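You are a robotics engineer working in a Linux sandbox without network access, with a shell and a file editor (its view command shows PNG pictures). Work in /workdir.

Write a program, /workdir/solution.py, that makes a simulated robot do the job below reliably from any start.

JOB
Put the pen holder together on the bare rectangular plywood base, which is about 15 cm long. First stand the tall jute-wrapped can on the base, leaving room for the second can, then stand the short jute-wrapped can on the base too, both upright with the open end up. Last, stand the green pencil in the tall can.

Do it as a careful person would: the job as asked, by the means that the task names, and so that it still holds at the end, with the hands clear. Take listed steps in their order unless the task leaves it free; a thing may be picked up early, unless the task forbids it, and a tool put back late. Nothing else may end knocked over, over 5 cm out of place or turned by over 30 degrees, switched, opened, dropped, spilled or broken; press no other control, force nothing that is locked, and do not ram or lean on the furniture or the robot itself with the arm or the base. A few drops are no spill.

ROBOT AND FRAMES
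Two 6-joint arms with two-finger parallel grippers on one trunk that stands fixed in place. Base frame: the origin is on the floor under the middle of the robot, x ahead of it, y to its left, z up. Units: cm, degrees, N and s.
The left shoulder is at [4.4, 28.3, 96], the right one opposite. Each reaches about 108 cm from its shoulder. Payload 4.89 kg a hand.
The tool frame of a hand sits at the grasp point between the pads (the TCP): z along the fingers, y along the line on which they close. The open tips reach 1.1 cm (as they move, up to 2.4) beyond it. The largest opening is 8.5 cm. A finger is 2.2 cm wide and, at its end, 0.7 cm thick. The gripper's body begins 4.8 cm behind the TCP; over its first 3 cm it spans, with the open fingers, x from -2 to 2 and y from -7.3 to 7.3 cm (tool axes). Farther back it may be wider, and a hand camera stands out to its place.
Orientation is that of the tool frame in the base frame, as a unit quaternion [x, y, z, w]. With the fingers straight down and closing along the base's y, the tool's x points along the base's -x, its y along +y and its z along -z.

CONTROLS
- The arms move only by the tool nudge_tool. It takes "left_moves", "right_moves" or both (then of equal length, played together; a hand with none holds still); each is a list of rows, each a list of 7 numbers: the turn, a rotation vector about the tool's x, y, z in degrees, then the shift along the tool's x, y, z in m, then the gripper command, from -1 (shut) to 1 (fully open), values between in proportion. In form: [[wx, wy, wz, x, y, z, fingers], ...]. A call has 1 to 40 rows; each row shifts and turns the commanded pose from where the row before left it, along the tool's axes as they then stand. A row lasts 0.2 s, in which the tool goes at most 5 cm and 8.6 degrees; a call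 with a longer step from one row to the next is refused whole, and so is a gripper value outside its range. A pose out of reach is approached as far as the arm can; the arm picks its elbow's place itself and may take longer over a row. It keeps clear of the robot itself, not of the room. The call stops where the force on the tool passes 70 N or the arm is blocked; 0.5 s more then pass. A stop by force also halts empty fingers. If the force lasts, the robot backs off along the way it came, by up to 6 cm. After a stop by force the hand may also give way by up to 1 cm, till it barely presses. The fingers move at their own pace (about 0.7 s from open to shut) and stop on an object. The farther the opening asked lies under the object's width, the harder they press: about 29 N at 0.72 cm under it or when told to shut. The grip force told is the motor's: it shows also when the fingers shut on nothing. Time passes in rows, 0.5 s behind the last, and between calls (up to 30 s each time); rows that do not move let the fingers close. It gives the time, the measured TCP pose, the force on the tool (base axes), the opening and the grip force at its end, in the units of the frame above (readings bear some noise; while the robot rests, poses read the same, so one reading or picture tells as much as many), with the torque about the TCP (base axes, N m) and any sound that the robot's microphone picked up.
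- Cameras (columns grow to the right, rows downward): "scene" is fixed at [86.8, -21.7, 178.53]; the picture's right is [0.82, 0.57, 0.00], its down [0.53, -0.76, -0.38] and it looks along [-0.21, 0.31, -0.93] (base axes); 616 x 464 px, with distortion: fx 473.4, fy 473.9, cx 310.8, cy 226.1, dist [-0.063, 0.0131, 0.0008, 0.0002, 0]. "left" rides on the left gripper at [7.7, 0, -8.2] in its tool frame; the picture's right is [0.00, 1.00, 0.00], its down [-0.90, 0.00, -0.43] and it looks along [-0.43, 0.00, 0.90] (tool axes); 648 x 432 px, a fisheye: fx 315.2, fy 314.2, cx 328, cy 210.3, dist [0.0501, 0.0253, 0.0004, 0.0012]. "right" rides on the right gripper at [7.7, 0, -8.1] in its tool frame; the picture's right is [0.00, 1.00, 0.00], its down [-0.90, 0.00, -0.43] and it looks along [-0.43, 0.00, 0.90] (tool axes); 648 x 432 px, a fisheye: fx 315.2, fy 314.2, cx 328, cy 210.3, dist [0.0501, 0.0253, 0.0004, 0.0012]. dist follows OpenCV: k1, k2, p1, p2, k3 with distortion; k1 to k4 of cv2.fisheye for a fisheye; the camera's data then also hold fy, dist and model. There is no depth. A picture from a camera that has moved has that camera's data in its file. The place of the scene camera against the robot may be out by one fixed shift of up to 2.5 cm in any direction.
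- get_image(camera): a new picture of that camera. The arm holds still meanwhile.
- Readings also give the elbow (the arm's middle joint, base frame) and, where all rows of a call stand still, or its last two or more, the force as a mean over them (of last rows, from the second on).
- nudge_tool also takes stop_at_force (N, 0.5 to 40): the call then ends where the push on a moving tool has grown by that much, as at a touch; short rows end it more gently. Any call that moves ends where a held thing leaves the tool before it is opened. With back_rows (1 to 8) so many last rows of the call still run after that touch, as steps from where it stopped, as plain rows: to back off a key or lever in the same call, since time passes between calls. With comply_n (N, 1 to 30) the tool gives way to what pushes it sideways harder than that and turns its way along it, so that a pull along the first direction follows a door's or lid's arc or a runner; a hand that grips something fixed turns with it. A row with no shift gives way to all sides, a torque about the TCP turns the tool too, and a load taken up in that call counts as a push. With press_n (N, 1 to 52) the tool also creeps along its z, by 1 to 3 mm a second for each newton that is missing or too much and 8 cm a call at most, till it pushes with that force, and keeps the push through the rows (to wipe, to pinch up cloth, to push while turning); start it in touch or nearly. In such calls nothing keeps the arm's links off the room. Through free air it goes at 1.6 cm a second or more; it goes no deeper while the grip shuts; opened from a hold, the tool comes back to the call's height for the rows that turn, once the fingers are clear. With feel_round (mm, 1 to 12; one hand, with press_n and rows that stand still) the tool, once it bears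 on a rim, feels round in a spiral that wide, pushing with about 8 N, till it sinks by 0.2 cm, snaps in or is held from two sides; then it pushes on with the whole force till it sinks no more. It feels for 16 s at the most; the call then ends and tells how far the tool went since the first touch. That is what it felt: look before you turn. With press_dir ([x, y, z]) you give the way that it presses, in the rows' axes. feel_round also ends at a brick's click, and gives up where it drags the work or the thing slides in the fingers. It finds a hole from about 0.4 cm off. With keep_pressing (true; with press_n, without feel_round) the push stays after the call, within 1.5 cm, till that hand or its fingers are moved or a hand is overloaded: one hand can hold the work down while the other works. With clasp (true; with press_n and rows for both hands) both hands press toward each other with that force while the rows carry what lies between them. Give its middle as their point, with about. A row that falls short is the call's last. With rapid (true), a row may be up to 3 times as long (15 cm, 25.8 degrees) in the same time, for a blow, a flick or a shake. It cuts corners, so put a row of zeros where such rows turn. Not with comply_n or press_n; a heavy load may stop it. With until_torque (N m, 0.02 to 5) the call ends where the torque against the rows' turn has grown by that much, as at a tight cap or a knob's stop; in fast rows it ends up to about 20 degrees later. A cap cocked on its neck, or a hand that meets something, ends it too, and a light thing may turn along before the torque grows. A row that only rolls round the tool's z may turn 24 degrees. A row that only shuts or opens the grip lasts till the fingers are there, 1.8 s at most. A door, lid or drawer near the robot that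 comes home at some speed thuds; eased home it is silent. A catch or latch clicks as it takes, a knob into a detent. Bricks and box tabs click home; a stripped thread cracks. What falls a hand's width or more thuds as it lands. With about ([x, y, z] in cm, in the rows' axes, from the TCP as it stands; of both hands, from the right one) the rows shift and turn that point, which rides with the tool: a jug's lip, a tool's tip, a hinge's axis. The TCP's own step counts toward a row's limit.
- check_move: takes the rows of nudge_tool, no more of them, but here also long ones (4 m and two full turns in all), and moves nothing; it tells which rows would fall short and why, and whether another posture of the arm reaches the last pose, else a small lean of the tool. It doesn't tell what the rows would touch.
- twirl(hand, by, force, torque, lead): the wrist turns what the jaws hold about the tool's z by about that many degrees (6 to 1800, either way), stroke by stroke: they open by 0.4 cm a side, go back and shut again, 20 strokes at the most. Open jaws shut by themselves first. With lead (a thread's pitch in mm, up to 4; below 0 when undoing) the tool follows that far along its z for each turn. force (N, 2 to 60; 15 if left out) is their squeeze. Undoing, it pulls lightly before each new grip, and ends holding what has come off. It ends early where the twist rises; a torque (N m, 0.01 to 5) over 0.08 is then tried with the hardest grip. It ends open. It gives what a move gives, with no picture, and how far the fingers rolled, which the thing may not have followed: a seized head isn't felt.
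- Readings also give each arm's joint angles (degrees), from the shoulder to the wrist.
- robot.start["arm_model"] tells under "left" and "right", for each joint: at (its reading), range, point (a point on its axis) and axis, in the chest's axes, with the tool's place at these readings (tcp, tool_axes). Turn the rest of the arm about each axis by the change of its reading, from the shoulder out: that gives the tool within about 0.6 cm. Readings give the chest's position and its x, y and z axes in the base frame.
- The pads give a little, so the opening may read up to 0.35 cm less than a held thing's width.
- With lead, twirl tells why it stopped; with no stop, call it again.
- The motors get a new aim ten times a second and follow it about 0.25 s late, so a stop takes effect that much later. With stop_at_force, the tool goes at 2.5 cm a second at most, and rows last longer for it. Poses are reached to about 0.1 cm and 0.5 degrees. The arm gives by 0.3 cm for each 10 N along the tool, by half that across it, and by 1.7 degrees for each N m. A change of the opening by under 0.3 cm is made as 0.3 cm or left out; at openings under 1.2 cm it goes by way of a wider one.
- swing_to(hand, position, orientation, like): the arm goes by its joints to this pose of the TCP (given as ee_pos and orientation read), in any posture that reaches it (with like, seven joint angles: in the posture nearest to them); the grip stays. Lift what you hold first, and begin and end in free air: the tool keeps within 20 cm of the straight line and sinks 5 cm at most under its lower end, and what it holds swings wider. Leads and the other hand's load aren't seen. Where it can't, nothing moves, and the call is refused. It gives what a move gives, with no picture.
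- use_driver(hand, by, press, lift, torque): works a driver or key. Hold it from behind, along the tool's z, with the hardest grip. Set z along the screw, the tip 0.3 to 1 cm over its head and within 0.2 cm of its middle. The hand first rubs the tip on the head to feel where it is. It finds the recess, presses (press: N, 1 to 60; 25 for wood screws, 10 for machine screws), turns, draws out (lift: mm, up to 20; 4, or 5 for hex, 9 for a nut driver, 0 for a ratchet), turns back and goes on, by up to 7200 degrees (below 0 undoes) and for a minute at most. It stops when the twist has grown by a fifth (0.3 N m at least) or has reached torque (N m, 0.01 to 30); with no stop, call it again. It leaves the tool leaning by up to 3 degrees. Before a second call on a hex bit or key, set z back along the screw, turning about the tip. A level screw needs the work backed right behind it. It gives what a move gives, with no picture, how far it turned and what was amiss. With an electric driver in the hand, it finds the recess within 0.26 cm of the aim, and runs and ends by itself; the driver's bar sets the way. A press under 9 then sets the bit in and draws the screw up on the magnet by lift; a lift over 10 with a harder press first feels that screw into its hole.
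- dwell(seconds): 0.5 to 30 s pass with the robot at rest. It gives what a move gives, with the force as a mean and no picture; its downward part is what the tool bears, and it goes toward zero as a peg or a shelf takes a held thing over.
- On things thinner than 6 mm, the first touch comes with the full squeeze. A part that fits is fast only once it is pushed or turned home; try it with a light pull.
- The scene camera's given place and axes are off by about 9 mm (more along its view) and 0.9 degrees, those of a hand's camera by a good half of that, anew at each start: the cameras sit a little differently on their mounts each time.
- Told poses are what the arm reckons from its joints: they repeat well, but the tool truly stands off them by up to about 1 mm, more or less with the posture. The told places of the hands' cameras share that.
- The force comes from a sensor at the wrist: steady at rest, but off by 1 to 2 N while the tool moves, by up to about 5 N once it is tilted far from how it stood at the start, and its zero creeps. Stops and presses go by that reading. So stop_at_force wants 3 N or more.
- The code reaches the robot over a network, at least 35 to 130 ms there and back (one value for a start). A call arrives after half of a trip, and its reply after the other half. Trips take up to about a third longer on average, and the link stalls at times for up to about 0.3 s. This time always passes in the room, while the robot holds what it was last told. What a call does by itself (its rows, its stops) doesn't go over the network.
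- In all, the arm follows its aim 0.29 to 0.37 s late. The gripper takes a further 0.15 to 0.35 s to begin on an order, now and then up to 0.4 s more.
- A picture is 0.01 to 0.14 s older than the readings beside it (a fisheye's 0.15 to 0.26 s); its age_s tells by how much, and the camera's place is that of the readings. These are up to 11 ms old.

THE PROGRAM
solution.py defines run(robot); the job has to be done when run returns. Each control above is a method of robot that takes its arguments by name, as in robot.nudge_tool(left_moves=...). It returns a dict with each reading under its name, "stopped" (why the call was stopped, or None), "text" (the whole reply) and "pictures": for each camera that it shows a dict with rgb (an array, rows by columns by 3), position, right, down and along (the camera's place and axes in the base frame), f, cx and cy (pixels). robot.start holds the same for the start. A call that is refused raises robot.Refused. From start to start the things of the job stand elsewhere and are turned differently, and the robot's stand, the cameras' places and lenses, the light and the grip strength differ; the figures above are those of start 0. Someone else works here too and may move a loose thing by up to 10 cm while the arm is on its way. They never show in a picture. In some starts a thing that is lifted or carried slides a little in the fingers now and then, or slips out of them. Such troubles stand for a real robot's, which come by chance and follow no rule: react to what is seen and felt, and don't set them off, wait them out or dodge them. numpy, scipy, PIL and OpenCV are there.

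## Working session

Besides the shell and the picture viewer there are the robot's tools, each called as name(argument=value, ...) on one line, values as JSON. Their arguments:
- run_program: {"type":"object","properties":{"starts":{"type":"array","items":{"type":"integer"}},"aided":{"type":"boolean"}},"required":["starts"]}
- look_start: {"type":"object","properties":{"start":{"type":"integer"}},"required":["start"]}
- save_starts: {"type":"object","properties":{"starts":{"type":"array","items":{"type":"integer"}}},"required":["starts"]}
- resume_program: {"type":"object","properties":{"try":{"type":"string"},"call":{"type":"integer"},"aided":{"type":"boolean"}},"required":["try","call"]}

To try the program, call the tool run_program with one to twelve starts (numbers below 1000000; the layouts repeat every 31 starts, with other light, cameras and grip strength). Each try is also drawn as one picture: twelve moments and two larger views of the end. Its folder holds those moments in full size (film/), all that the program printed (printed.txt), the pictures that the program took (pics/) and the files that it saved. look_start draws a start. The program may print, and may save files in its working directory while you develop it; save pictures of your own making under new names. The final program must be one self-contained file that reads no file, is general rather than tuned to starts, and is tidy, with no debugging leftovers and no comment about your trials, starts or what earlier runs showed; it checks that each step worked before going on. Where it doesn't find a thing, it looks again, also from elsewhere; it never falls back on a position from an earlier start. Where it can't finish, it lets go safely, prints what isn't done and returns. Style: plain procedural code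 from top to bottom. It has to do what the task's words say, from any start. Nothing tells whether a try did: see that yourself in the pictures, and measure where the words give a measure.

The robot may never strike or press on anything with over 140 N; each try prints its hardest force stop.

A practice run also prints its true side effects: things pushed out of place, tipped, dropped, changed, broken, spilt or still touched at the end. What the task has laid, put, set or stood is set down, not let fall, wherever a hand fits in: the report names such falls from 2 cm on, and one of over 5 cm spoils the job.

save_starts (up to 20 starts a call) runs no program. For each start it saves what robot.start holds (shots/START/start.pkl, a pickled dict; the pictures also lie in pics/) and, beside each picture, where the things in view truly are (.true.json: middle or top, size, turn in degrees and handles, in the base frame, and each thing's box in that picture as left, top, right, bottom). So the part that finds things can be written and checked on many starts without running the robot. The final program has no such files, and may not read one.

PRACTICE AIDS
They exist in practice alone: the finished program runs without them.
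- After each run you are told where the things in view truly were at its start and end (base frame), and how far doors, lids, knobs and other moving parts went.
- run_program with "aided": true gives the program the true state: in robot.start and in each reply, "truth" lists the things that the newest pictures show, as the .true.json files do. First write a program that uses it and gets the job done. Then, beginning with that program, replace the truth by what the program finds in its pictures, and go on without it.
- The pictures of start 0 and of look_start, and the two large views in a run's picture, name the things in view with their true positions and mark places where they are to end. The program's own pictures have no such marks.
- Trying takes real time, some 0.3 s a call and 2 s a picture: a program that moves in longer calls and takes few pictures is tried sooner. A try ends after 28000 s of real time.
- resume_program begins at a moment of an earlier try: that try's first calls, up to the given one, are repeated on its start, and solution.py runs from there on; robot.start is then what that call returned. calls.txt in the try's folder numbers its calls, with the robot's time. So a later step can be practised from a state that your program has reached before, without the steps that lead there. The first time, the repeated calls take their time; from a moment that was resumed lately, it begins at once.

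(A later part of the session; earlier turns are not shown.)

```bash
cd /workdir; cat build.sh; sh build.sh e_dev.py; wc -l solution.py src/*.py; cat src/a_head.py src/d_job.py
```

```text
cd /workdir/src; cat a_head.py b1_cam.py b2_see.py c_plan.py d_job.py "$@" > ../solution.py
  1447 solution.py
    98 src/a_head.py
   129 src/b1_cam.py
   313 src/b2_see.py
    42 src/b_truth.py
   437 src/c_plan.py
   403 src/d_job.py
    15 src/data.py
    67 src/e_dev.py
     5 src/ed.py
    16 src/h1.py
    16 src/h2.py
    20 src/h3.py
    11 src/h4.py
    10 src/h5.py
    20 src/h6.py
    20 src/t1.py
    18 src/t10.py
    11 src/t11.py
    12 src/t12.py
    79 src/t13.py
    14 src/t14.py
     5 src/t15.py
    12 src/t16.py
    27 src/t17.py
    17 src/t18.py
    17 src/t19.py
    14 src/t2.py
    13 src/t3.py
    12 src/t4.py
    22 src/t5.py
    16 src/t6.py
    19 src/t7.py
     9 src/t8.py
    19 src/t9.py
  3405 total
"""Puts the pen holder together: the tall can and the short can on the base, the pencil in the tall can.

Lengths are in cm, angles in degrees, places in the base frame.
A hand's pose is [x, y, z, heading, pitch]; the line on which the fingers close stays level. The heading is
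the side on which the hand's camera stands, and a positive pitch tilts the fingers from straight down toward it.
A thing's place is (centre, axis); the axis points to a can's open end, along the pencil or along the base.
All that is known about the robot and the table is kept in one dict, `world`.
"""
import itertools

import cv2
import numpy as np
from scipy.ndimage import map_coordinates
from scipy.optimize import least_squares
from scipy.spatial import ConvexHull, cKDTree
from scipy.spatial.transform import Rotation

HANDS = ("left", "right")
CAMERAS = ("scene", "left", "right")
UP = np.array([0.0, 0.0, 1.0])
FULL_OPENING = 8.5
FAR_LIMIT = 122  # nothing farther ahead can be reached

TALL, SHORT, PENCIL, BASE = "tall can", "short can", "pencil", "base"
CANS = (TALL, SHORT)
STEPS = (TALL, SHORT, PENCIL)
LENGTH = {TALL: 11.7, SHORT: 7.0, PENCIL: 17.2, BASE: 14.0}
RADIUS = {TALL: 2.85, SHORT: 2.8, PENCIL: 0.38}
BASE_WIDTH, BASE_THICKNESS = 8.0, 0.6
CAN_FLOOR = 1.0  # the inner floor's height over a can's foot
MOUTH_RADIUS, MOUTH_DEPTH = 2.37, 0.1  # the copper-coloured circle inside a can's rim
RIM_COVER = 0.1  # how much of that circle's radius the rim hides when seen at 45 degrees
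GREEN_LENGTH = 13.5  # the pencil's painted part
SLOT_OFFSET = 3.35  # from the middle of the base to the middle of the tall can
AIM_TOLERANCE = 0.45  # a can that comes down farther from its place is set again
PLACE_TOLERANCE = 0.8  # a can that far from its place still stands wholly on the base
CARRY_HEIGHT = 2.0  # of a carried can's foot over the table


# ---------------------------------------------------------------- geometry

def unit(v):
    return v / (np.linalg.norm(v, axis=-1, keepdims=True) + 1e-12)


def level(angle):
    """The level unit vector with this bearing."""
    a = np.radians(angle)
    return np.stack([np.cos(a), np.sin(a), np.zeros_like(a)], axis=-1)


def bearing(v):
    return np.degrees(np.arctan2(v[..., 1], v[..., 0]))


def wrap(angle):
    return (angle + 180) % 360 - 180


def flat_distance(a, b):
    return np.linalg.norm(a[..., :2] - b[..., :2], axis=-1)


def tool_axes(pose):
    """The tool's x, y and z as columns, for one pose or many."""
    ahead, pitch = level(pose[..., 3]), np.radians(pose[..., 4:5])
    x = ahead * np.cos(pitch) + UP * np.sin(pitch)
    z = ahead * np.sin(pitch) - UP * np.cos(pitch)
    return np.stack([x, np.cross(z, x), z], axis=-1)


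def shifted(pose, shift):
    moved = np.array(pose, float)
    moved[..., :3] += shift
    return moved


def is_upright(place):
    return abs(place[1][2]) > 0.7


def is_flat(place):
    return abs(place[1][2]) < 0.2


def ring(axis, count):
    """Unit vectors spread evenly round an axis."""
    u = unit(np.cross(axis, level(0.0) if abs(axis[2]) > 0.7 else UP))
    turns = np.linspace(0, 2 * np.pi, count, endpoint=False)[:, None]
    return np.cos(turns) * u + np.sin(turns) * np.cross(axis, u)


def place_change(name, a, b):
    """About how far any part of a thing has moved between two places."""
    turn = min(np.linalg.norm(a[1] - b[1]), np.linalg.norm(a[1] + b[1]))
    return np.linalg.norm(a[0] - b[0]) + turn * LENGTH[name] / 2


# ---------------------------------------------------------------- looking

def take_picture(world, camera):
    return world["robot"].get_image(camera=camera)["pictures"][camera]


def settle(world):
    """Lets the arm come to rest, so that pictures and readings agree."""
    world["reading"] = world["robot"].dwell(seconds=0.5)


def note_place(world, view, name, place):
    """Takes over a place that differs from the known one by more than this view could be wrong."""
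    known = world["places"].get(name)
    doubt = pixel_size(view, place[0]) * (4 if name == PENCIL else 2.5) / max(unit(view["origin"] - place[0])[2], 0.2)
    if known is None or place_change(name, known, place) > doubt:
        world["places"][name] = place


def note_things(world, view):
    """Updates the places of the things that the view shows, and returns their names."""
    found = {BASE: find_base(world, view)}
    if found[BASE]:
        note_place(world, view, BASE, found[BASE])
    found.update(find_cans(world, view))
    if load_name(world) != PENCIL:
        found[PENCIL] = find_lying_pencil(world, view)
    seen = {name for name, place in found.items() if place}
    for name in seen:
        note_place(world, view, name, found[name])
    world["clutter"] = apart_from_things(world, world["clutter"])
    return seen


def look(world, *cameras):
    """Takes new pictures and returns the names of the things found in them."""
    settle(world)
    seen = set()
    for camera in cameras:
        world["views"][camera] = make_view(world, camera, take_picture(world, camera))
        seen |= note_things(world, world["views"][camera])
    return seen


def survey(world, ahead):
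    """Looks over the table from several sides, calibrates the cameras and finds the things; tells whether it could."""
    scene_picture = take_picture(world, "scene")
    world["error"] = dict.fromkeys(CAMERAS, np.zeros(6))
    shots = []
    for hand, side in (("right", -1), ("left", 1)):
        move(world, hand, [[ahead - 10, 28 * side, world["robot"].start[hand + "_ee_pos"][2], 180 - 15 * side, -20]])
        settle(world)
        shots.append((hand, take_picture(world, hand)))
    world["table"] = rough_table_height(corrected(scene_picture, np.zeros(6)),
                                        [corrected(picture, np.zeros(6)) for _, picture in shots])
    for hand, side in (("right", -1), ("left", 1)):
        use_hand(world, hand)
        for height, turn, pitch in ((28, 55, -5), (24, 135, 48)):
            travel(world, hand, np.array([ahead, 13 * side, world["table"] + height, 180 + turn * side, pitch]))
            settle(world)
            shots.append((hand, take_picture(world, hand)))
    if not calibrate(world, scene_picture, shots):
        return False
    views = [make_view(world, camera, picture) for camera, picture in [("scene", scene_picture)] + shots]
    world["clutter"] = map_clutter(world, views)
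    for view in views:
        note_things(world, view)
    return True


def look_from(world, point, side):
    """Looks at a point with a hand's camera, from above or slanting toward this bearing; returns what it found."""
    wanted = -UP if side is None else unit(level(side) - UP)
    best_cost, best = np.inf, None
    for hand in HANDS:
        poses, costs = viewing_poses(world, hand, point, 30, (-20, -5, 10, 25, 40, 55, 70))
        costs += 40 * np.linalg.norm(tool_axes(poses) @ world["arm"][hand]["camera"][1] - wanted, axis=1)
        if costs.min() < best_cost:
            best_cost, best = costs.min(), (hand, poses[costs.argmin()])
    if best:
        use_hand(world, best[0])
        travel(world, *best)
    return look(world, "scene", world["hand"])


def search(world, name):
    """Looks for a thing where it was last seen, from several sides, and then all over the table."""
    stops = [(spot, None) for spot in ((78, 25), (100, 20), (72, 0), (100, -20), (78, -25))]
    if name in world["places"]:
        stops = [(world["places"][name][0][:2], side) for side in (None, 0, 90, 180, 270)] + stops
    for spot, side in stops:
        if name in look_from(world, np.append(spot, world["table"] + 3), side):
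            return True
        fallen = name in CANS and find_fallen_can(world, world["views"][world["hand"]], name)
        if fallen:
            world["places"][name] = fallen
            return True
    return False


def search_cans_for_pencil(world):
    """Looks at the cans from one side after another; tells whether the pencil is in, against or near them.

    Two views confirm a pencil that was lowered into the tall can. Any other is looked at from all sides.
    """
    places = world["places"]
    lowered = place_change(PENCIL, places[PENCIL], goal_place(world, places, PENCIL, world["tall_end"])) < 4
    seen = look(world, *CAMERAS)
    views = [world["views"][camera] for camera in CAMERAS]
    for side in (0, 90, 270, 180, None):
        place = lowered and find_standing_pencil(world, views)
        if place:
            break
        seen |= look_from(world, places[TALL][0] + UP * LENGTH[TALL] / 2, side)
        views.append(world["views"][world["hand"]])
    for find in (find_leaning_pencil, find_standing_pencil, find_pencil_between_cans):
        place = place or find(world, views)
    if place:
        places[PENCIL] = place
    return bool(place) or PENCIL in seen


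# ---------------------------------------------------------------- picking and placing

def is_holding(world, name):
    return abs(world["reading"][world["hand"] + "_opening"] - 2 * RADIUS[name]) < (0.35 if name == PENCIL else 1.0)


def let_go(world, name):
    """Opens the fingers and draws the hand back."""
    hand = world["hand"]
    if world["held"]:
        world["places"][name], world["held"] = held_place(world), None
    set_fingers(world, hand, release_opening(name))
    move(world, hand, [stand_off(hand_pose(world, hand), 9)], step=1.5)
    set_fingers(world, hand, FULL_OPENING)


def is_still_there(world, name, place):
    seen = name in look(world, "scene", world["hand"])
    view, change = world["views"][world["hand"]], place_change(name, place, world["places"][name])
    if name == PENCIL:
        return change < 1.5 and (is_upright(place) or shows_pencil(view, place))
    if seen or is_upright(place):
        return seen and change < 0.4
    return any(points_at(view, outline, place[0] + place[1] * LENGTH[name] / 2) for outline in copper_outlines(view))


def reach_for(world, name, pose):
    """Brings the open hand round the thing in stages. Backs off if a look on the way shows it elsewhere."""
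    hand, place = world["hand"], world["places"][name]
    if not travel(world, hand, stand_off(pose, 9)) or not is_still_there(world, name, place):
        return False
    world["opening"][hand] = working_opening(name, askew=abs(tool_axes(pose)[:, 1] @ place[1]) > 0.1)
    for height in (4.0, 1.3) if name == PENCIL else (5.0, 0.0):
        stopped = move(world, hand, [stand_off(pose, height)], step=0.5, stop_at_force=6)
        if stopped or not is_still_there(world, name, place):
            move(world, hand, [stand_off(pose, 9)])
            set_fingers(world, hand, FULL_OPENING)
            return False
    return True


def grip(world, name, pose):
    """Closes the fingers on the thing and lifts it clear; tells whether they hold it."""
    hand = world["hand"]
    if name == PENCIL:
        lower_to_touch(world, hand, pose)
        growth = (tip_reach(0) - tip_reach(world["opening"][hand])) * np.cos(np.radians(pose[4]))
        move(world, hand, [shifted(hand_pose(world, hand), (growth + 0.03) * UP)], step=0.5)
    set_fingers(world, hand, 0.0)
    if is_holding(world, name):
        place = world["places"].pop(name)
        position, axes = hand_frame(world, hand)
        centre, axis = (place[0] - position) @ axes * [1, 0, 1], unit(place[1] @ axes * [1, 0, 1])
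        world["held"] = (name, (centre, -axis if name == PENCIL and axis[0] < 0 else axis))
        move(world, hand, [shifted(hand_pose(world, hand), lift_height(name, place) * UP)], step=1.2)
    if not is_holding(world, name):
        let_go(world, name)
    return world["held"] is not None


def pick(world, name):
    """Plans the thing's next move and picks it up. Returns the pose and resting place planned for it, or None."""
    places = world["places"]
    for _ in range(6):
        _, take, put, rest = plan_transfer(world, places, name, goal_place(world, places, name, world["tall_end"]))
        if take is None:
            return None
        use_hand(world, HANDS[int(take[5])])
        if reach_for(world, name, take[:5]) and grip(world, name, take[:5]):
            return put[:5], rest
        world["failed_takes"].append(take)
        if name not in look(world, "scene", world["hand"]):
            return None
    return None


def check_held_can(world):
    """Looks round and measures how the can sits in the fingers; tells whether it is still in them."""
    hand, (name, (centre, axis)) = world["hand"], world["held"]
    look(world, hand)
    view, (position, axes) = world["views"][hand], hand_frame(world, hand)
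    to_mouth = axis * (LENGTH[name] / 2 - MOUTH_DEPTH)
    expected = position + axes @ (centre + to_mouth)
    for outline in copper_outlines(view):
        if len(outline) > 150 and points_at(view, outline, expected):
            mouth, _, share = fit_mouth(view, outline, lambda n: (n, axes @ axis), expected)
            if share > 0.5 and np.linalg.norm(mouth - expected) < 5:
                world["held"] = (name, ((mouth - position) @ axes - to_mouth, axis))
    return is_holding(world, name)


def pose_for(world, place, planned):
    """The pose, with the planned heading, in which the hand has its load at this place."""
    centre, axis = world["held"][1]
    pose = np.array(planned)
    if is_upright(place):
        pose[4] = np.degrees(np.arctan2(axis[0], -axis[2]))
    pose[:3] = place[0] - tool_axes(pose) @ centre
    return pose


def load_height(world):
    """The height of the load's lowest point over the table."""
    return rod_points(load_name(world), held_place(world))[:, 2].min() - world["table"]


def room_below(world):
    """How far the load is, seen from above, from anything but flat ground."""
    name = load_name(world)
    return ground_plan(world, world["places"], name).query(rod_points(name, held_place(world))[:, :2])[0].min()


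def set_down(world):
    """Lowers the load until it bears on what is under it, and lets go."""
    hand = world["hand"]
    pose = shifted(hand_pose(world, hand), -load_height(world) * UP)
    if load_height(world) < 3 or not move(world, hand, [shifted(pose, 2.6 * UP)], step=0.4, stop_at_force=4):
        lower_to_touch(world, hand, pose)
    let_go(world, load_name(world))


def carry_can(world, planned, rest):
    """Carries the can low over the table to its place, in short legs with a look after each, and sets it down."""
    hand, (name, first_hold) = world["hand"], world["held"]
    route, planned_among = [], {}
    for _ in range(40):
        if not check_held_can(world):
            let_go(world, name)
            return
        if place_change(name, first_hold, world["held"][1]) > 1.2 and room_below(world) > 1.5:
            break
        if load_height(world) < CARRY_HEIGHT - 0.4:
            move(world, hand, [shifted(hand_pose(world, hand), (CARRY_HEIGHT - load_height(world)) * UP)], step=1.2)
        goal = rest or goal_place(world, world["places"], name, world["tall_end"])
        above = shifted(pose_for(world, goal, planned), (CARRY_HEIGHT - (0 if rest else BASE_THICKNESS)) * UP)
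        if pose_distance(hand_pose(world, hand), above) < 0.25:
            break
        moved = any(place_change(other, place, world["places"][other]) > 1 for other, place in planned_among.items())
        if moved or len(route) == 0 or pose_distance(route[-1], above) > 0.3:
            route, planned_among = plan_route(world, hand, above), dict(world["places"])
            if route is None:
                break
        count = int(np.clip(room_below(world), 3, 12) / 1.4)
        move(world, hand, route[:count], step=2)
        route = route[count:]
    set_down(world)


def watch_pencil(world):
    """Measures how the pencil sits in the fingers with the other hand's camera; tells whether it could."""
    hand, watcher = world["hand"], other_hand(world["hand"])
    position, axes = hand_frame(world, hand)
    centre, axis = held_place(world)
    poses, costs = viewing_poses(world, watcher, centre - 7 * axis, 34, (-45, -30, 80))
    costs += 40 * (1 - np.abs(tool_axes(poses) @ world["arm"][watcher]["camera"][1] @ axes[:, 1]))
    along, across = np.meshgrid(np.arange(-13, 4, 0.15), np.arange(-9, 9, 0.15))
    plane = centre + along[..., None] * axis + across[..., None] * np.cross(axes[:, 1], axis)
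    for index in np.argsort(costs)[:4]:
        if not np.isfinite(costs[index]) or not travel(world, watcher, poses[index]):
            continue
        look(world, watcher)
        for middle, direction, length in green_lines(world["views"][watcher], plane):
            direction = direction * np.sign(direction @ axis)
            if length > 6 and np.linalg.norm(np.cross(position - middle, direction)) < 4:
                middle = middle + direction * (GREEN_LENGTH - length) / 2
                world["held"] = (PENCIL, ((middle - position) @ axes, direction @ axes))
                return True
    return False


def bring_pencil_over(world, planned, rest):
    """Brings the pencil over its resting place, or upright over the tall can's mouth; tells whether it is there."""
    hand = world["hand"]
    for attempt in range(5):
        goal = rest or goal_place(world, world["places"], PENCIL, world["tall_end"])
        above = shifted(pose_for(world, goal, planned), lift_height(PENCIL, goal) * UP)
        if attempt and pose_distance(hand_pose(world, hand), above) < 0.7 + 0.2 * attempt:
            return True
        if not travel(world, hand, above) or not is_holding(world, PENCIL):
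            break
        if not rest:
            watch_pencil(world)
    return False


def carry_pencil(world, planned, rest):
    """Sets the pencil down at its place, or back where it lay if it cannot get there."""
    lifted = hand_pose(world, world["hand"])
    if not bring_pencil_over(world, planned, rest) and is_holding(world, PENCIL):
        travel(world, world["hand"], lifted)
    if is_holding(world, PENCIL):
        set_down(world)
    else:
        let_go(world, PENCIL)


# ---------------------------------------------------------------- the job

def is_done(world, name, tolerance):
    places = world["places"]
    if not {BASE, TALL, name} <= set(places) or not is_upright(places[name]):
        return False
    centre, axis = places[name]
    if name == PENCIL:
        return np.linalg.norm(np.cross(places[TALL][0] - centre, axis)) < MOUTH_RADIUS
    return flat_distance(centre, goal_place(world, places, name, world["tall_end"])[0]) < tolerance


def locate(world, name):
    """Makes sure of a thing's place with new pictures; tells whether it was found."""
    last = world["places"].get(name)
    if name == PENCIL and last and (not is_flat(last) or over_base(world, last[0], 3)):
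        found = search_cans_for_pencil(world)
    else:
        found = name in look(world, "scene", world["hand"])
    if found or search(world, name):
        return True
    world["places"].pop(name, None)
    return False


def do_step(world, name, tolerance):
    """Brings a thing to where it belongs, after any earlier step that has come undone; tells whether it is seen there."""
    for attempt in range(10):
        if not locate(world, name):
            print(f"The {name} cannot be found.")
            return False
        for earlier in STEPS[:STEPS.index(name)]:
            if not is_done(world, earlier, PLACE_TOLERANCE) and not do_step(world, earlier, AIM_TOLERANCE):
                return False
        if is_done(world, name, min(tolerance + 0.05 * attempt, PLACE_TOLERANCE)):
            return True
        plan = pick(world, name)
        if plan is None:
            search(world, name)
        elif name == PENCIL:
            carry_pencil(world, *plan)
        else:
            carry_can(world, *plan)
    return locate(world, name) and is_done(world, name, PLACE_TOLERANCE)


def do_job(world):
    if not (survey(world, 81) or survey(world, 76)):
        print("The table could not be measured.")
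        return
    for name in (BASE, *STEPS):
        if name not in world["places"] and not search(world, name):
            print(f"The {name} cannot be found.")
            return
    world["tall_end"] = choose_tall_end(world)
    for name, tolerance in ((TALL, AIM_TOLERANCE), (SHORT, AIM_TOLERANCE), (TALL, PLACE_TOLERANCE), (PENCIL, 0)):
        if not do_step(world, name, tolerance):
            return


def clear_hands(world):
    """Sets down what is still held and draws both arms back from the table."""
    if world["held"]:
        set_down(world)
    for hand in (other_hand(world["hand"]), world["hand"]):
        park(world, hand)


def run(robot):
    world = {
        "robot": robot, "reading": robot.start, "hand": "left", "held": None, "places": {}, "views": {},
        "arm": {hand: arm_dimensions(robot.start, hand) for hand in HANDS}, "clutter": np.zeros((0, 3)),
        "heading": dict.fromkeys(HANDS, 180.0), "opening": dict.fromkeys(HANDS, FULL_OPENING),
        "tall_end": level(0.0), "failed_takes": [],
    }
    for part in (do_job, clear_hands):
        try:
            part(world)
        except robot.Refused as refusal:
            print("The robot refused a move:", refusal)
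    undone = [name for name in STEPS if not is_done(world, name, PLACE_TOLERANCE)]
    if undone:
        print("Not in place:", ", ".join(undone))
    else:
        print("Done: both cans stand on the base and the pencil stands in the tall can.")
```

run_program(starts=[104,105,106,107,108,109,110,111,112,74,124,125], aided=true)

```text
start 104: the program ran to its end; ended at 209 s after 140 calls; force stops 0; side effects: none; picture: runs/018_start104/film.png
truly, at the start (base frame, cm): tall jute-wrapped can middle [96.1, 13.3, 83.8], turned 95.0 degrees; plywood base middle [101.8, -11.0, 78.3], turned -6.0 degrees; short jute-wrapped can middle [83.1, -13.5, 81.5], turned -31.0 degrees; pencil middle [72.6, -2.7, 78.4], turned 83.0 degrees
truly, at the end (base frame, cm): tall jute-wrapped can middle [105.4, -11.2, 84.4], turned 88.0 degrees; plywood base middle [101.8, -11.0, 78.3], turned -6.0 degrees; short jute-wrapped can middle [98.8, -10.7, 82.1], turned -31.0 degrees; pencil middle [103.8, -12.0, 88.1], turned -153.0 degrees
truly, parts that move: glue gun trigger turns from 0 (shut) to 24 (open) degrees: -0 at the start, -0 to -0 on the way, -0 at the end
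cpu 14.6

start 105: the program ran to its end; ended at 249 s after 173 calls; force stops 0; side effects: none; picture: runs/018_start105/film.png
truly, at the start (base frame, cm): tall jute-wrapped can middle [71.5, 32.9, 83.8], turned -79.0 degrees; plywood base middle [92.7, 11.1, 78.3], turned -163.0 degrees; short jute-wrapped can middle [81.9, -27.4, 81.5], turned -24.0 degrees; pencil middle [74.4, 17.3, 78.4], turned 83.0 degrees
truly, at the end (base frame, cm): tall jute-wrapped can middle [95.9, 12.1, 84.4], turned -79.0 degrees; plywood base middle [92.7, 11.1, 78.3], turned -163.0 degrees; short jute-wrapped can middle [89.5, 10.2, 82.1], turned -2.0 degrees; pencil middle [94.6, 13.2, 88.1], turned -28.0 degrees
truly, parts that move: glue gun trigger turns from 0 (shut) to 24 (open) degrees: -0 at the start, -0 to -0 on the way, -0 at the end; loaded hot glue stick slides from 0 (shut) to 46 (open) mm: 0 at the start, 0 to 0 on the way, 0 at the end
cpu 18.6

start 106: the program ran to its end; ended at 248 s after 182 calls; force stops 0; side effects: none; picture: runs/018_start106/film.png
truly, at the start (base frame, cm): tall jute-wrapped can middle [77.9, 30.5, 83.8], turned -141.0 degrees; plywood base middle [90.0, -7.8, 78.3], turned 100.0 degrees; short jute-wrapped can middle [90.5, -33.7, 81.5], turned 7.0 degrees; pencil middle [77.8, 16.0, 78.4], turned -100.0 degrees
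truly, at the end (base frame, cm): tall jute-wrapped can middle [89.3, -4.5, 84.4], turned -142.0 degrees; plywood base middle [90.0, -7.8, 78.3], turned 100.0 degrees; short jute-wrapped can middle [90.5, -10.7, 82.1], turned 7.0 degrees; pencil middle [89.7, -6.2, 88.1], turned -63.0 degrees
truly, parts that move: glue gun trigger turns from 0 (shut) to 24 (open) degrees: -0 at the start, -0 to -0 on the way, -0 at the end; loaded hot glue stick slides from 0 (shut) to 46 (open) mm: 0 at the start, 0 to 0 on the way, 0 at the end
cpu 18.0

start 107: the program ran to its end; ended at 286 s after 210 calls; force stops 0; side effects: none; picture: runs/018_start107/film.png
truly, at the start (base frame, cm): tall jute-wrapped can middle [71.4, 18.3, 83.8], turned 110.0 degrees; plywood base middle [98.4, 14.3, 78.3], turned -40.0 degrees; short jute-wrapped can middle [103.1, -10.6, 81.5], turned 166.0 degrees; pencil middle [78.3, 2.1, 78.4], turned 116.0 degrees
truly, at the end (base frame, cm): tall jute-wrapped can middle [101.0, 12.3, 84.4], turned 110.0 degrees; plywood base middle [98.4, 14.3, 78.3], turned -40.0 degrees; short jute-wrapped can middle [95.9, 16.5, 82.1], turned 166.0 degrees; pencil middle [102.5, 11.4, 88.1], turned -22.0 degrees
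truly, parts that move: glue gun trigger turns from 0 (shut) to 24 (open) degrees: -0 at the start, -0 to -0 on the way, -0 at the end; loaded hot glue stick slides from 0 (shut) to 46 (open) mm: 0 at the start, 0 to 0 on the way, 0 at the end
cpu 22.1

start 108: the program ran to its end; ended at 211 s after 156 calls; force stops 0; side effects: none; picture: runs/018_start108/film.png
truly, at the start (base frame, cm): tall jute-wrapped can middle [81.3, 25.0, 83.8], turned -141.0 degrees; plywood base middle [97.0, 5.3, 78.3], turned -154.0 degrees; short jute-wrapped can middle [81.6, -31.9, 81.5], turned -174.0 degrees; pencil middle [89.6, -14.4, 78.4], turned 62.0 degrees
truly, at the end (base frame, cm): tall jute-wrapped can middle [100.0, 6.9, 84.4], turned -141.0 degrees; plywood base middle [97.0, 5.3, 78.3], turned -154.0 degrees; short jute-wrapped can middle [94.2, 3.9, 82.1], turned -174.0 degrees; pencil middle [99.2, 8.4, 88.1], turned -61.0 degrees
truly, parts that move: glue gun trigger turns from 0 (shut) to 24 (open) degrees: -0 at the start, -0 to -0 on the way, -0 at the end; loaded hot glue stick slides from 0 (shut) to 46 (open) mm: 0 at the start, 0 to 0 on the way, 0 at the end
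cpu 16.6

start 109: the program ran to its end; ended at 273 s after 203 calls; force stops 0; side effects: none; picture: runs/018_start109/film.png
truly, at the start (base frame, cm): tall jute-wrapped can middle [80.3, 18.4, 83.8], turned 72.0 degrees; plywood base middle [97.5, 12.7, 78.3], turned 120.0 degrees; short jute-wrapped can middle [76.5, -35.0, 81.5], turned -20.0 degrees; pencil middle [84.6, -21.6, 78.4], turned 41.0 degrees
truly, at the end (base frame, cm): tall jute-wrapped can middle [99.4, 9.8, 84.4], turned 72.0 degrees; plywood base middle [97.5, 12.7, 78.3], turned 120.0 degrees; short jute-wrapped can middle [96.1, 15.5, 82.1], turned -20.0 degrees; pencil middle [98.4, 8.4, 88.1], turned 72.0 degrees
truly, parts that move: glue gun trigger turns from 0 (shut) to 24 (open) degrees: -0 at the start, -0 to -0 on the way, -0 at the end; loaded hot glue stick slides from 0 (shut) to 46 (open) mm: 0 at the start, 0 to 0 on the way, 0 at the end
cpu 20.2

start 110: the program ran to its end; ended at 274 s after 187 calls; force stops 0; side effects: none; picture: runs/018_start110/film.png
truly, at the start (base frame, cm): tall jute-wrapped can middle [83.9, 18.2, 83.8], turned -171.0 degrees; plywood base middle [94.8, -6.0, 78.3], turned 8.0 degrees; short jute-wrapped can middle [66.8, -27.4, 81.5], turned 96.0 degrees; pencil middle [69.8, 1.1, 78.4], turned -91.0 degrees
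truly, at the end (base frame, cm): tall jute-wrapped can middle [98.0, -5.5, 84.4], turned -171.0 degrees; plywood base middle [94.8, -6.0, 78.3], turned 8.0 degrees; short jute-wrapped can middle [91.5, -6.7, 82.1], turned 110.0 degrees; pencil middle [97.6, -7.1, 88.1], turned -100.0 degrees
truly, parts that move: glue gun trigger turns from 0 (shut) to 24 (open) degrees: -0 at the start, -0 to -0 on the way, -0 at the end; loaded hot glue stick slides from 0 (shut) to 46 (open) mm: 0 at the start, 0 to 0 on the way, 0 at the end
cpu 18.5

start 111: the program ran to its end; ended at 232 s after 166 calls; force stops 0; side effects: none; picture: runs/018_start111/film.png
truly, at the start (base frame, cm): tall jute-wrapped can middle [78.7, 6.5, 83.8], turned 82.0 degrees; plywood base middle [93.3, 15.6, 78.3], turned -145.0 degrees; short jute-wrapped can middle [71.4, -10.5, 81.5], turned -12.0 degrees; pencil middle [72.4, -3.4, 78.4], turned 1.0 degrees
truly, at the end (base frame, cm): tall jute-wrapped can middle [96.1, 17.7, 84.4], turned 81.0 degrees; plywood base middle [93.3, 15.6, 78.3], turned -145.0 degrees; short jute-wrapped can middle [90.7, 13.8, 82.1], turned -13.0 degrees; pencil middle [96.0, 16.1, 88.1], turned 86.0 degrees
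truly, parts that move: glue gun trigger turns from 0 (shut) to 24 (open) degrees: -0 at the start, -0 to -0 on the way, -0 at the end
cpu 16.5

start 112: the program ran to its end; ended at 217 s after 160 calls; force stops 0; side effects: none; picture: runs/018_start112/film.png
truly, at the start (base frame, cm): tall jute-wrapped can middle [107.7, 16.7, 83.8], turned 10.0 degrees; plywood base middle [89.9, 3.9, 78.3], turned -48.0 degrees; short jute-wrapped can middle [84.8, -10.6, 81.5], turned -173.0 degrees; pencil middle [76.9, 18.6, 78.4], turned 149.0 degrees
truly, at the end (base frame, cm): tall jute-wrapped can middle [92.5, 1.4, 84.4], turned -5.0 degrees; plywood base middle [89.9, 3.9, 78.3], turned -48.0 degrees; short jute-wrapped can middle [88.0, 6.4, 82.1], turned -172.0 degrees; pencil middle [90.8, 1.6, 88.1], turned -177.0 degrees
truly, parts that move: glue gun trigger turns from 0 (shut) to 24 (open) degrees: -0 at the start, -0 to -0 on the way, -0 at the end; loaded hot glue stick slides from 0 (shut) to 46 (open) mm: 0 at the start, 0 to 0 on the way, 0 at the end
cpu 15.7

start 74: the program ran to its end; ended at 334 s after 224 calls; force stops 0; side effects: none; picture: runs/018_start74/film.png
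truly, at the start (base frame, cm): tall jute-wrapped can middle [71.5, 32.9, 83.8], turned -79.0 degrees; plywood base middle [92.7, 11.1, 78.3], turned -163.0 degrees; short jute-wrapped can middle [81.9, -27.4, 81.5], turned -24.0 degrees; pencil middle [74.4, 17.3, 78.4], turned 83.0 degrees
truly, at the end (base frame, cm): tall jute-wrapped can middle [95.8, 12.0, 84.4], turned -81.0 degrees; plywood base middle [92.7, 11.1, 78.3], turned -163.0 degrees; short jute-wrapped can middle [89.5, 10.2, 82.1], turned -2.0 degrees; pencil middle [97.4, 11.5, 88.1], turned 161.0 degrees
truly, parts that move: glue gun trigger turns from 0 (shut) to 24 (open) degrees: -0 at the start, -0 to -0 on the way, -0 at the end; loaded hot glue stick slides from 0 (shut) to 46 (open) mm: 0 at the start, 0 to 0 on the way, 0 at the end
cpu 22.9

start 124: the program ran to its end; ended at 277 s after 194 calls; force stops 0; side effects: none; picture: runs/018_start124/film.png
truly, at the start (base frame, cm): tall jute-wrapped can middle [99.3, 15.5, 83.8], turned 171.0 degrees; plywood base middle [92.6, 3.2, 78.3], turned -174.0 degrees; short jute-wrapped can middle [93.2, -7.4, 81.5], turned 21.0 degrees; pencil middle [81.0, 19.1, 78.4], turned 58.0 degrees
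truly, at the end (base frame, cm): tall jute-wrapped can middle [96.0, 3.8, 84.4], turned 171.0 degrees; plywood base middle [92.6, 3.2, 78.3], turned -174.0 degrees; short jute-wrapped can middle [89.5, 3.0, 82.1], turned 28.0 degrees; pencil middle [94.7, 2.7, 88.1], turned -148.0 degrees
truly, parts that move: glue gun trigger turns from 0 (shut) to 24 (open) degrees: -0 at the start, -0 to -0 on the way, -0 at the end; loaded hot glue stick slides from 0 (shut) to 46 (open) mm: 0 at the start, 0 to 0 on the way, 0 at the end
cpu 20.0

start 125: the program ran to its end; ended at 210 s after 171 calls; force stops 0; side effects: none; picture: runs/018_start125/film.png
truly, at the start (base frame, cm): tall jute-wrapped can middle [98.7, 2.4, 83.8], turned -135.0 degrees; plywood base middle [84.0, 3.0, 78.3], turned 77.0 degrees; short jute-wrapped can middle [80.1, -26.0, 81.5], turned 89.0 degrees; pencil middle [83.6, -9.8, 78.4], turned -177.0 degrees
truly, at the end (base frame, cm): tall jute-wrapped can middle [83.3, -0.1, 84.4], turned -143.0 degrees; plywood base middle [84.0, 3.0, 78.3], turned 77.0 degrees; short jute-wrapped can middle [84.8, 6.5, 82.1], turned 83.0 degrees; pencil middle [81.7, 0.8, 88.1], turned 124.0 degrees
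truly, parts that move: glue gun trigger turns from 0 (shut) to 24 (open) degrees: -0 at the start, -0 to -0 on the way, -0 at the end; loaded hot glue stick slides from 0 (shut) to 46 (open) mm: 0 at the start, 0 to 0 on the way, 0 at the end
cpu 17.1
```

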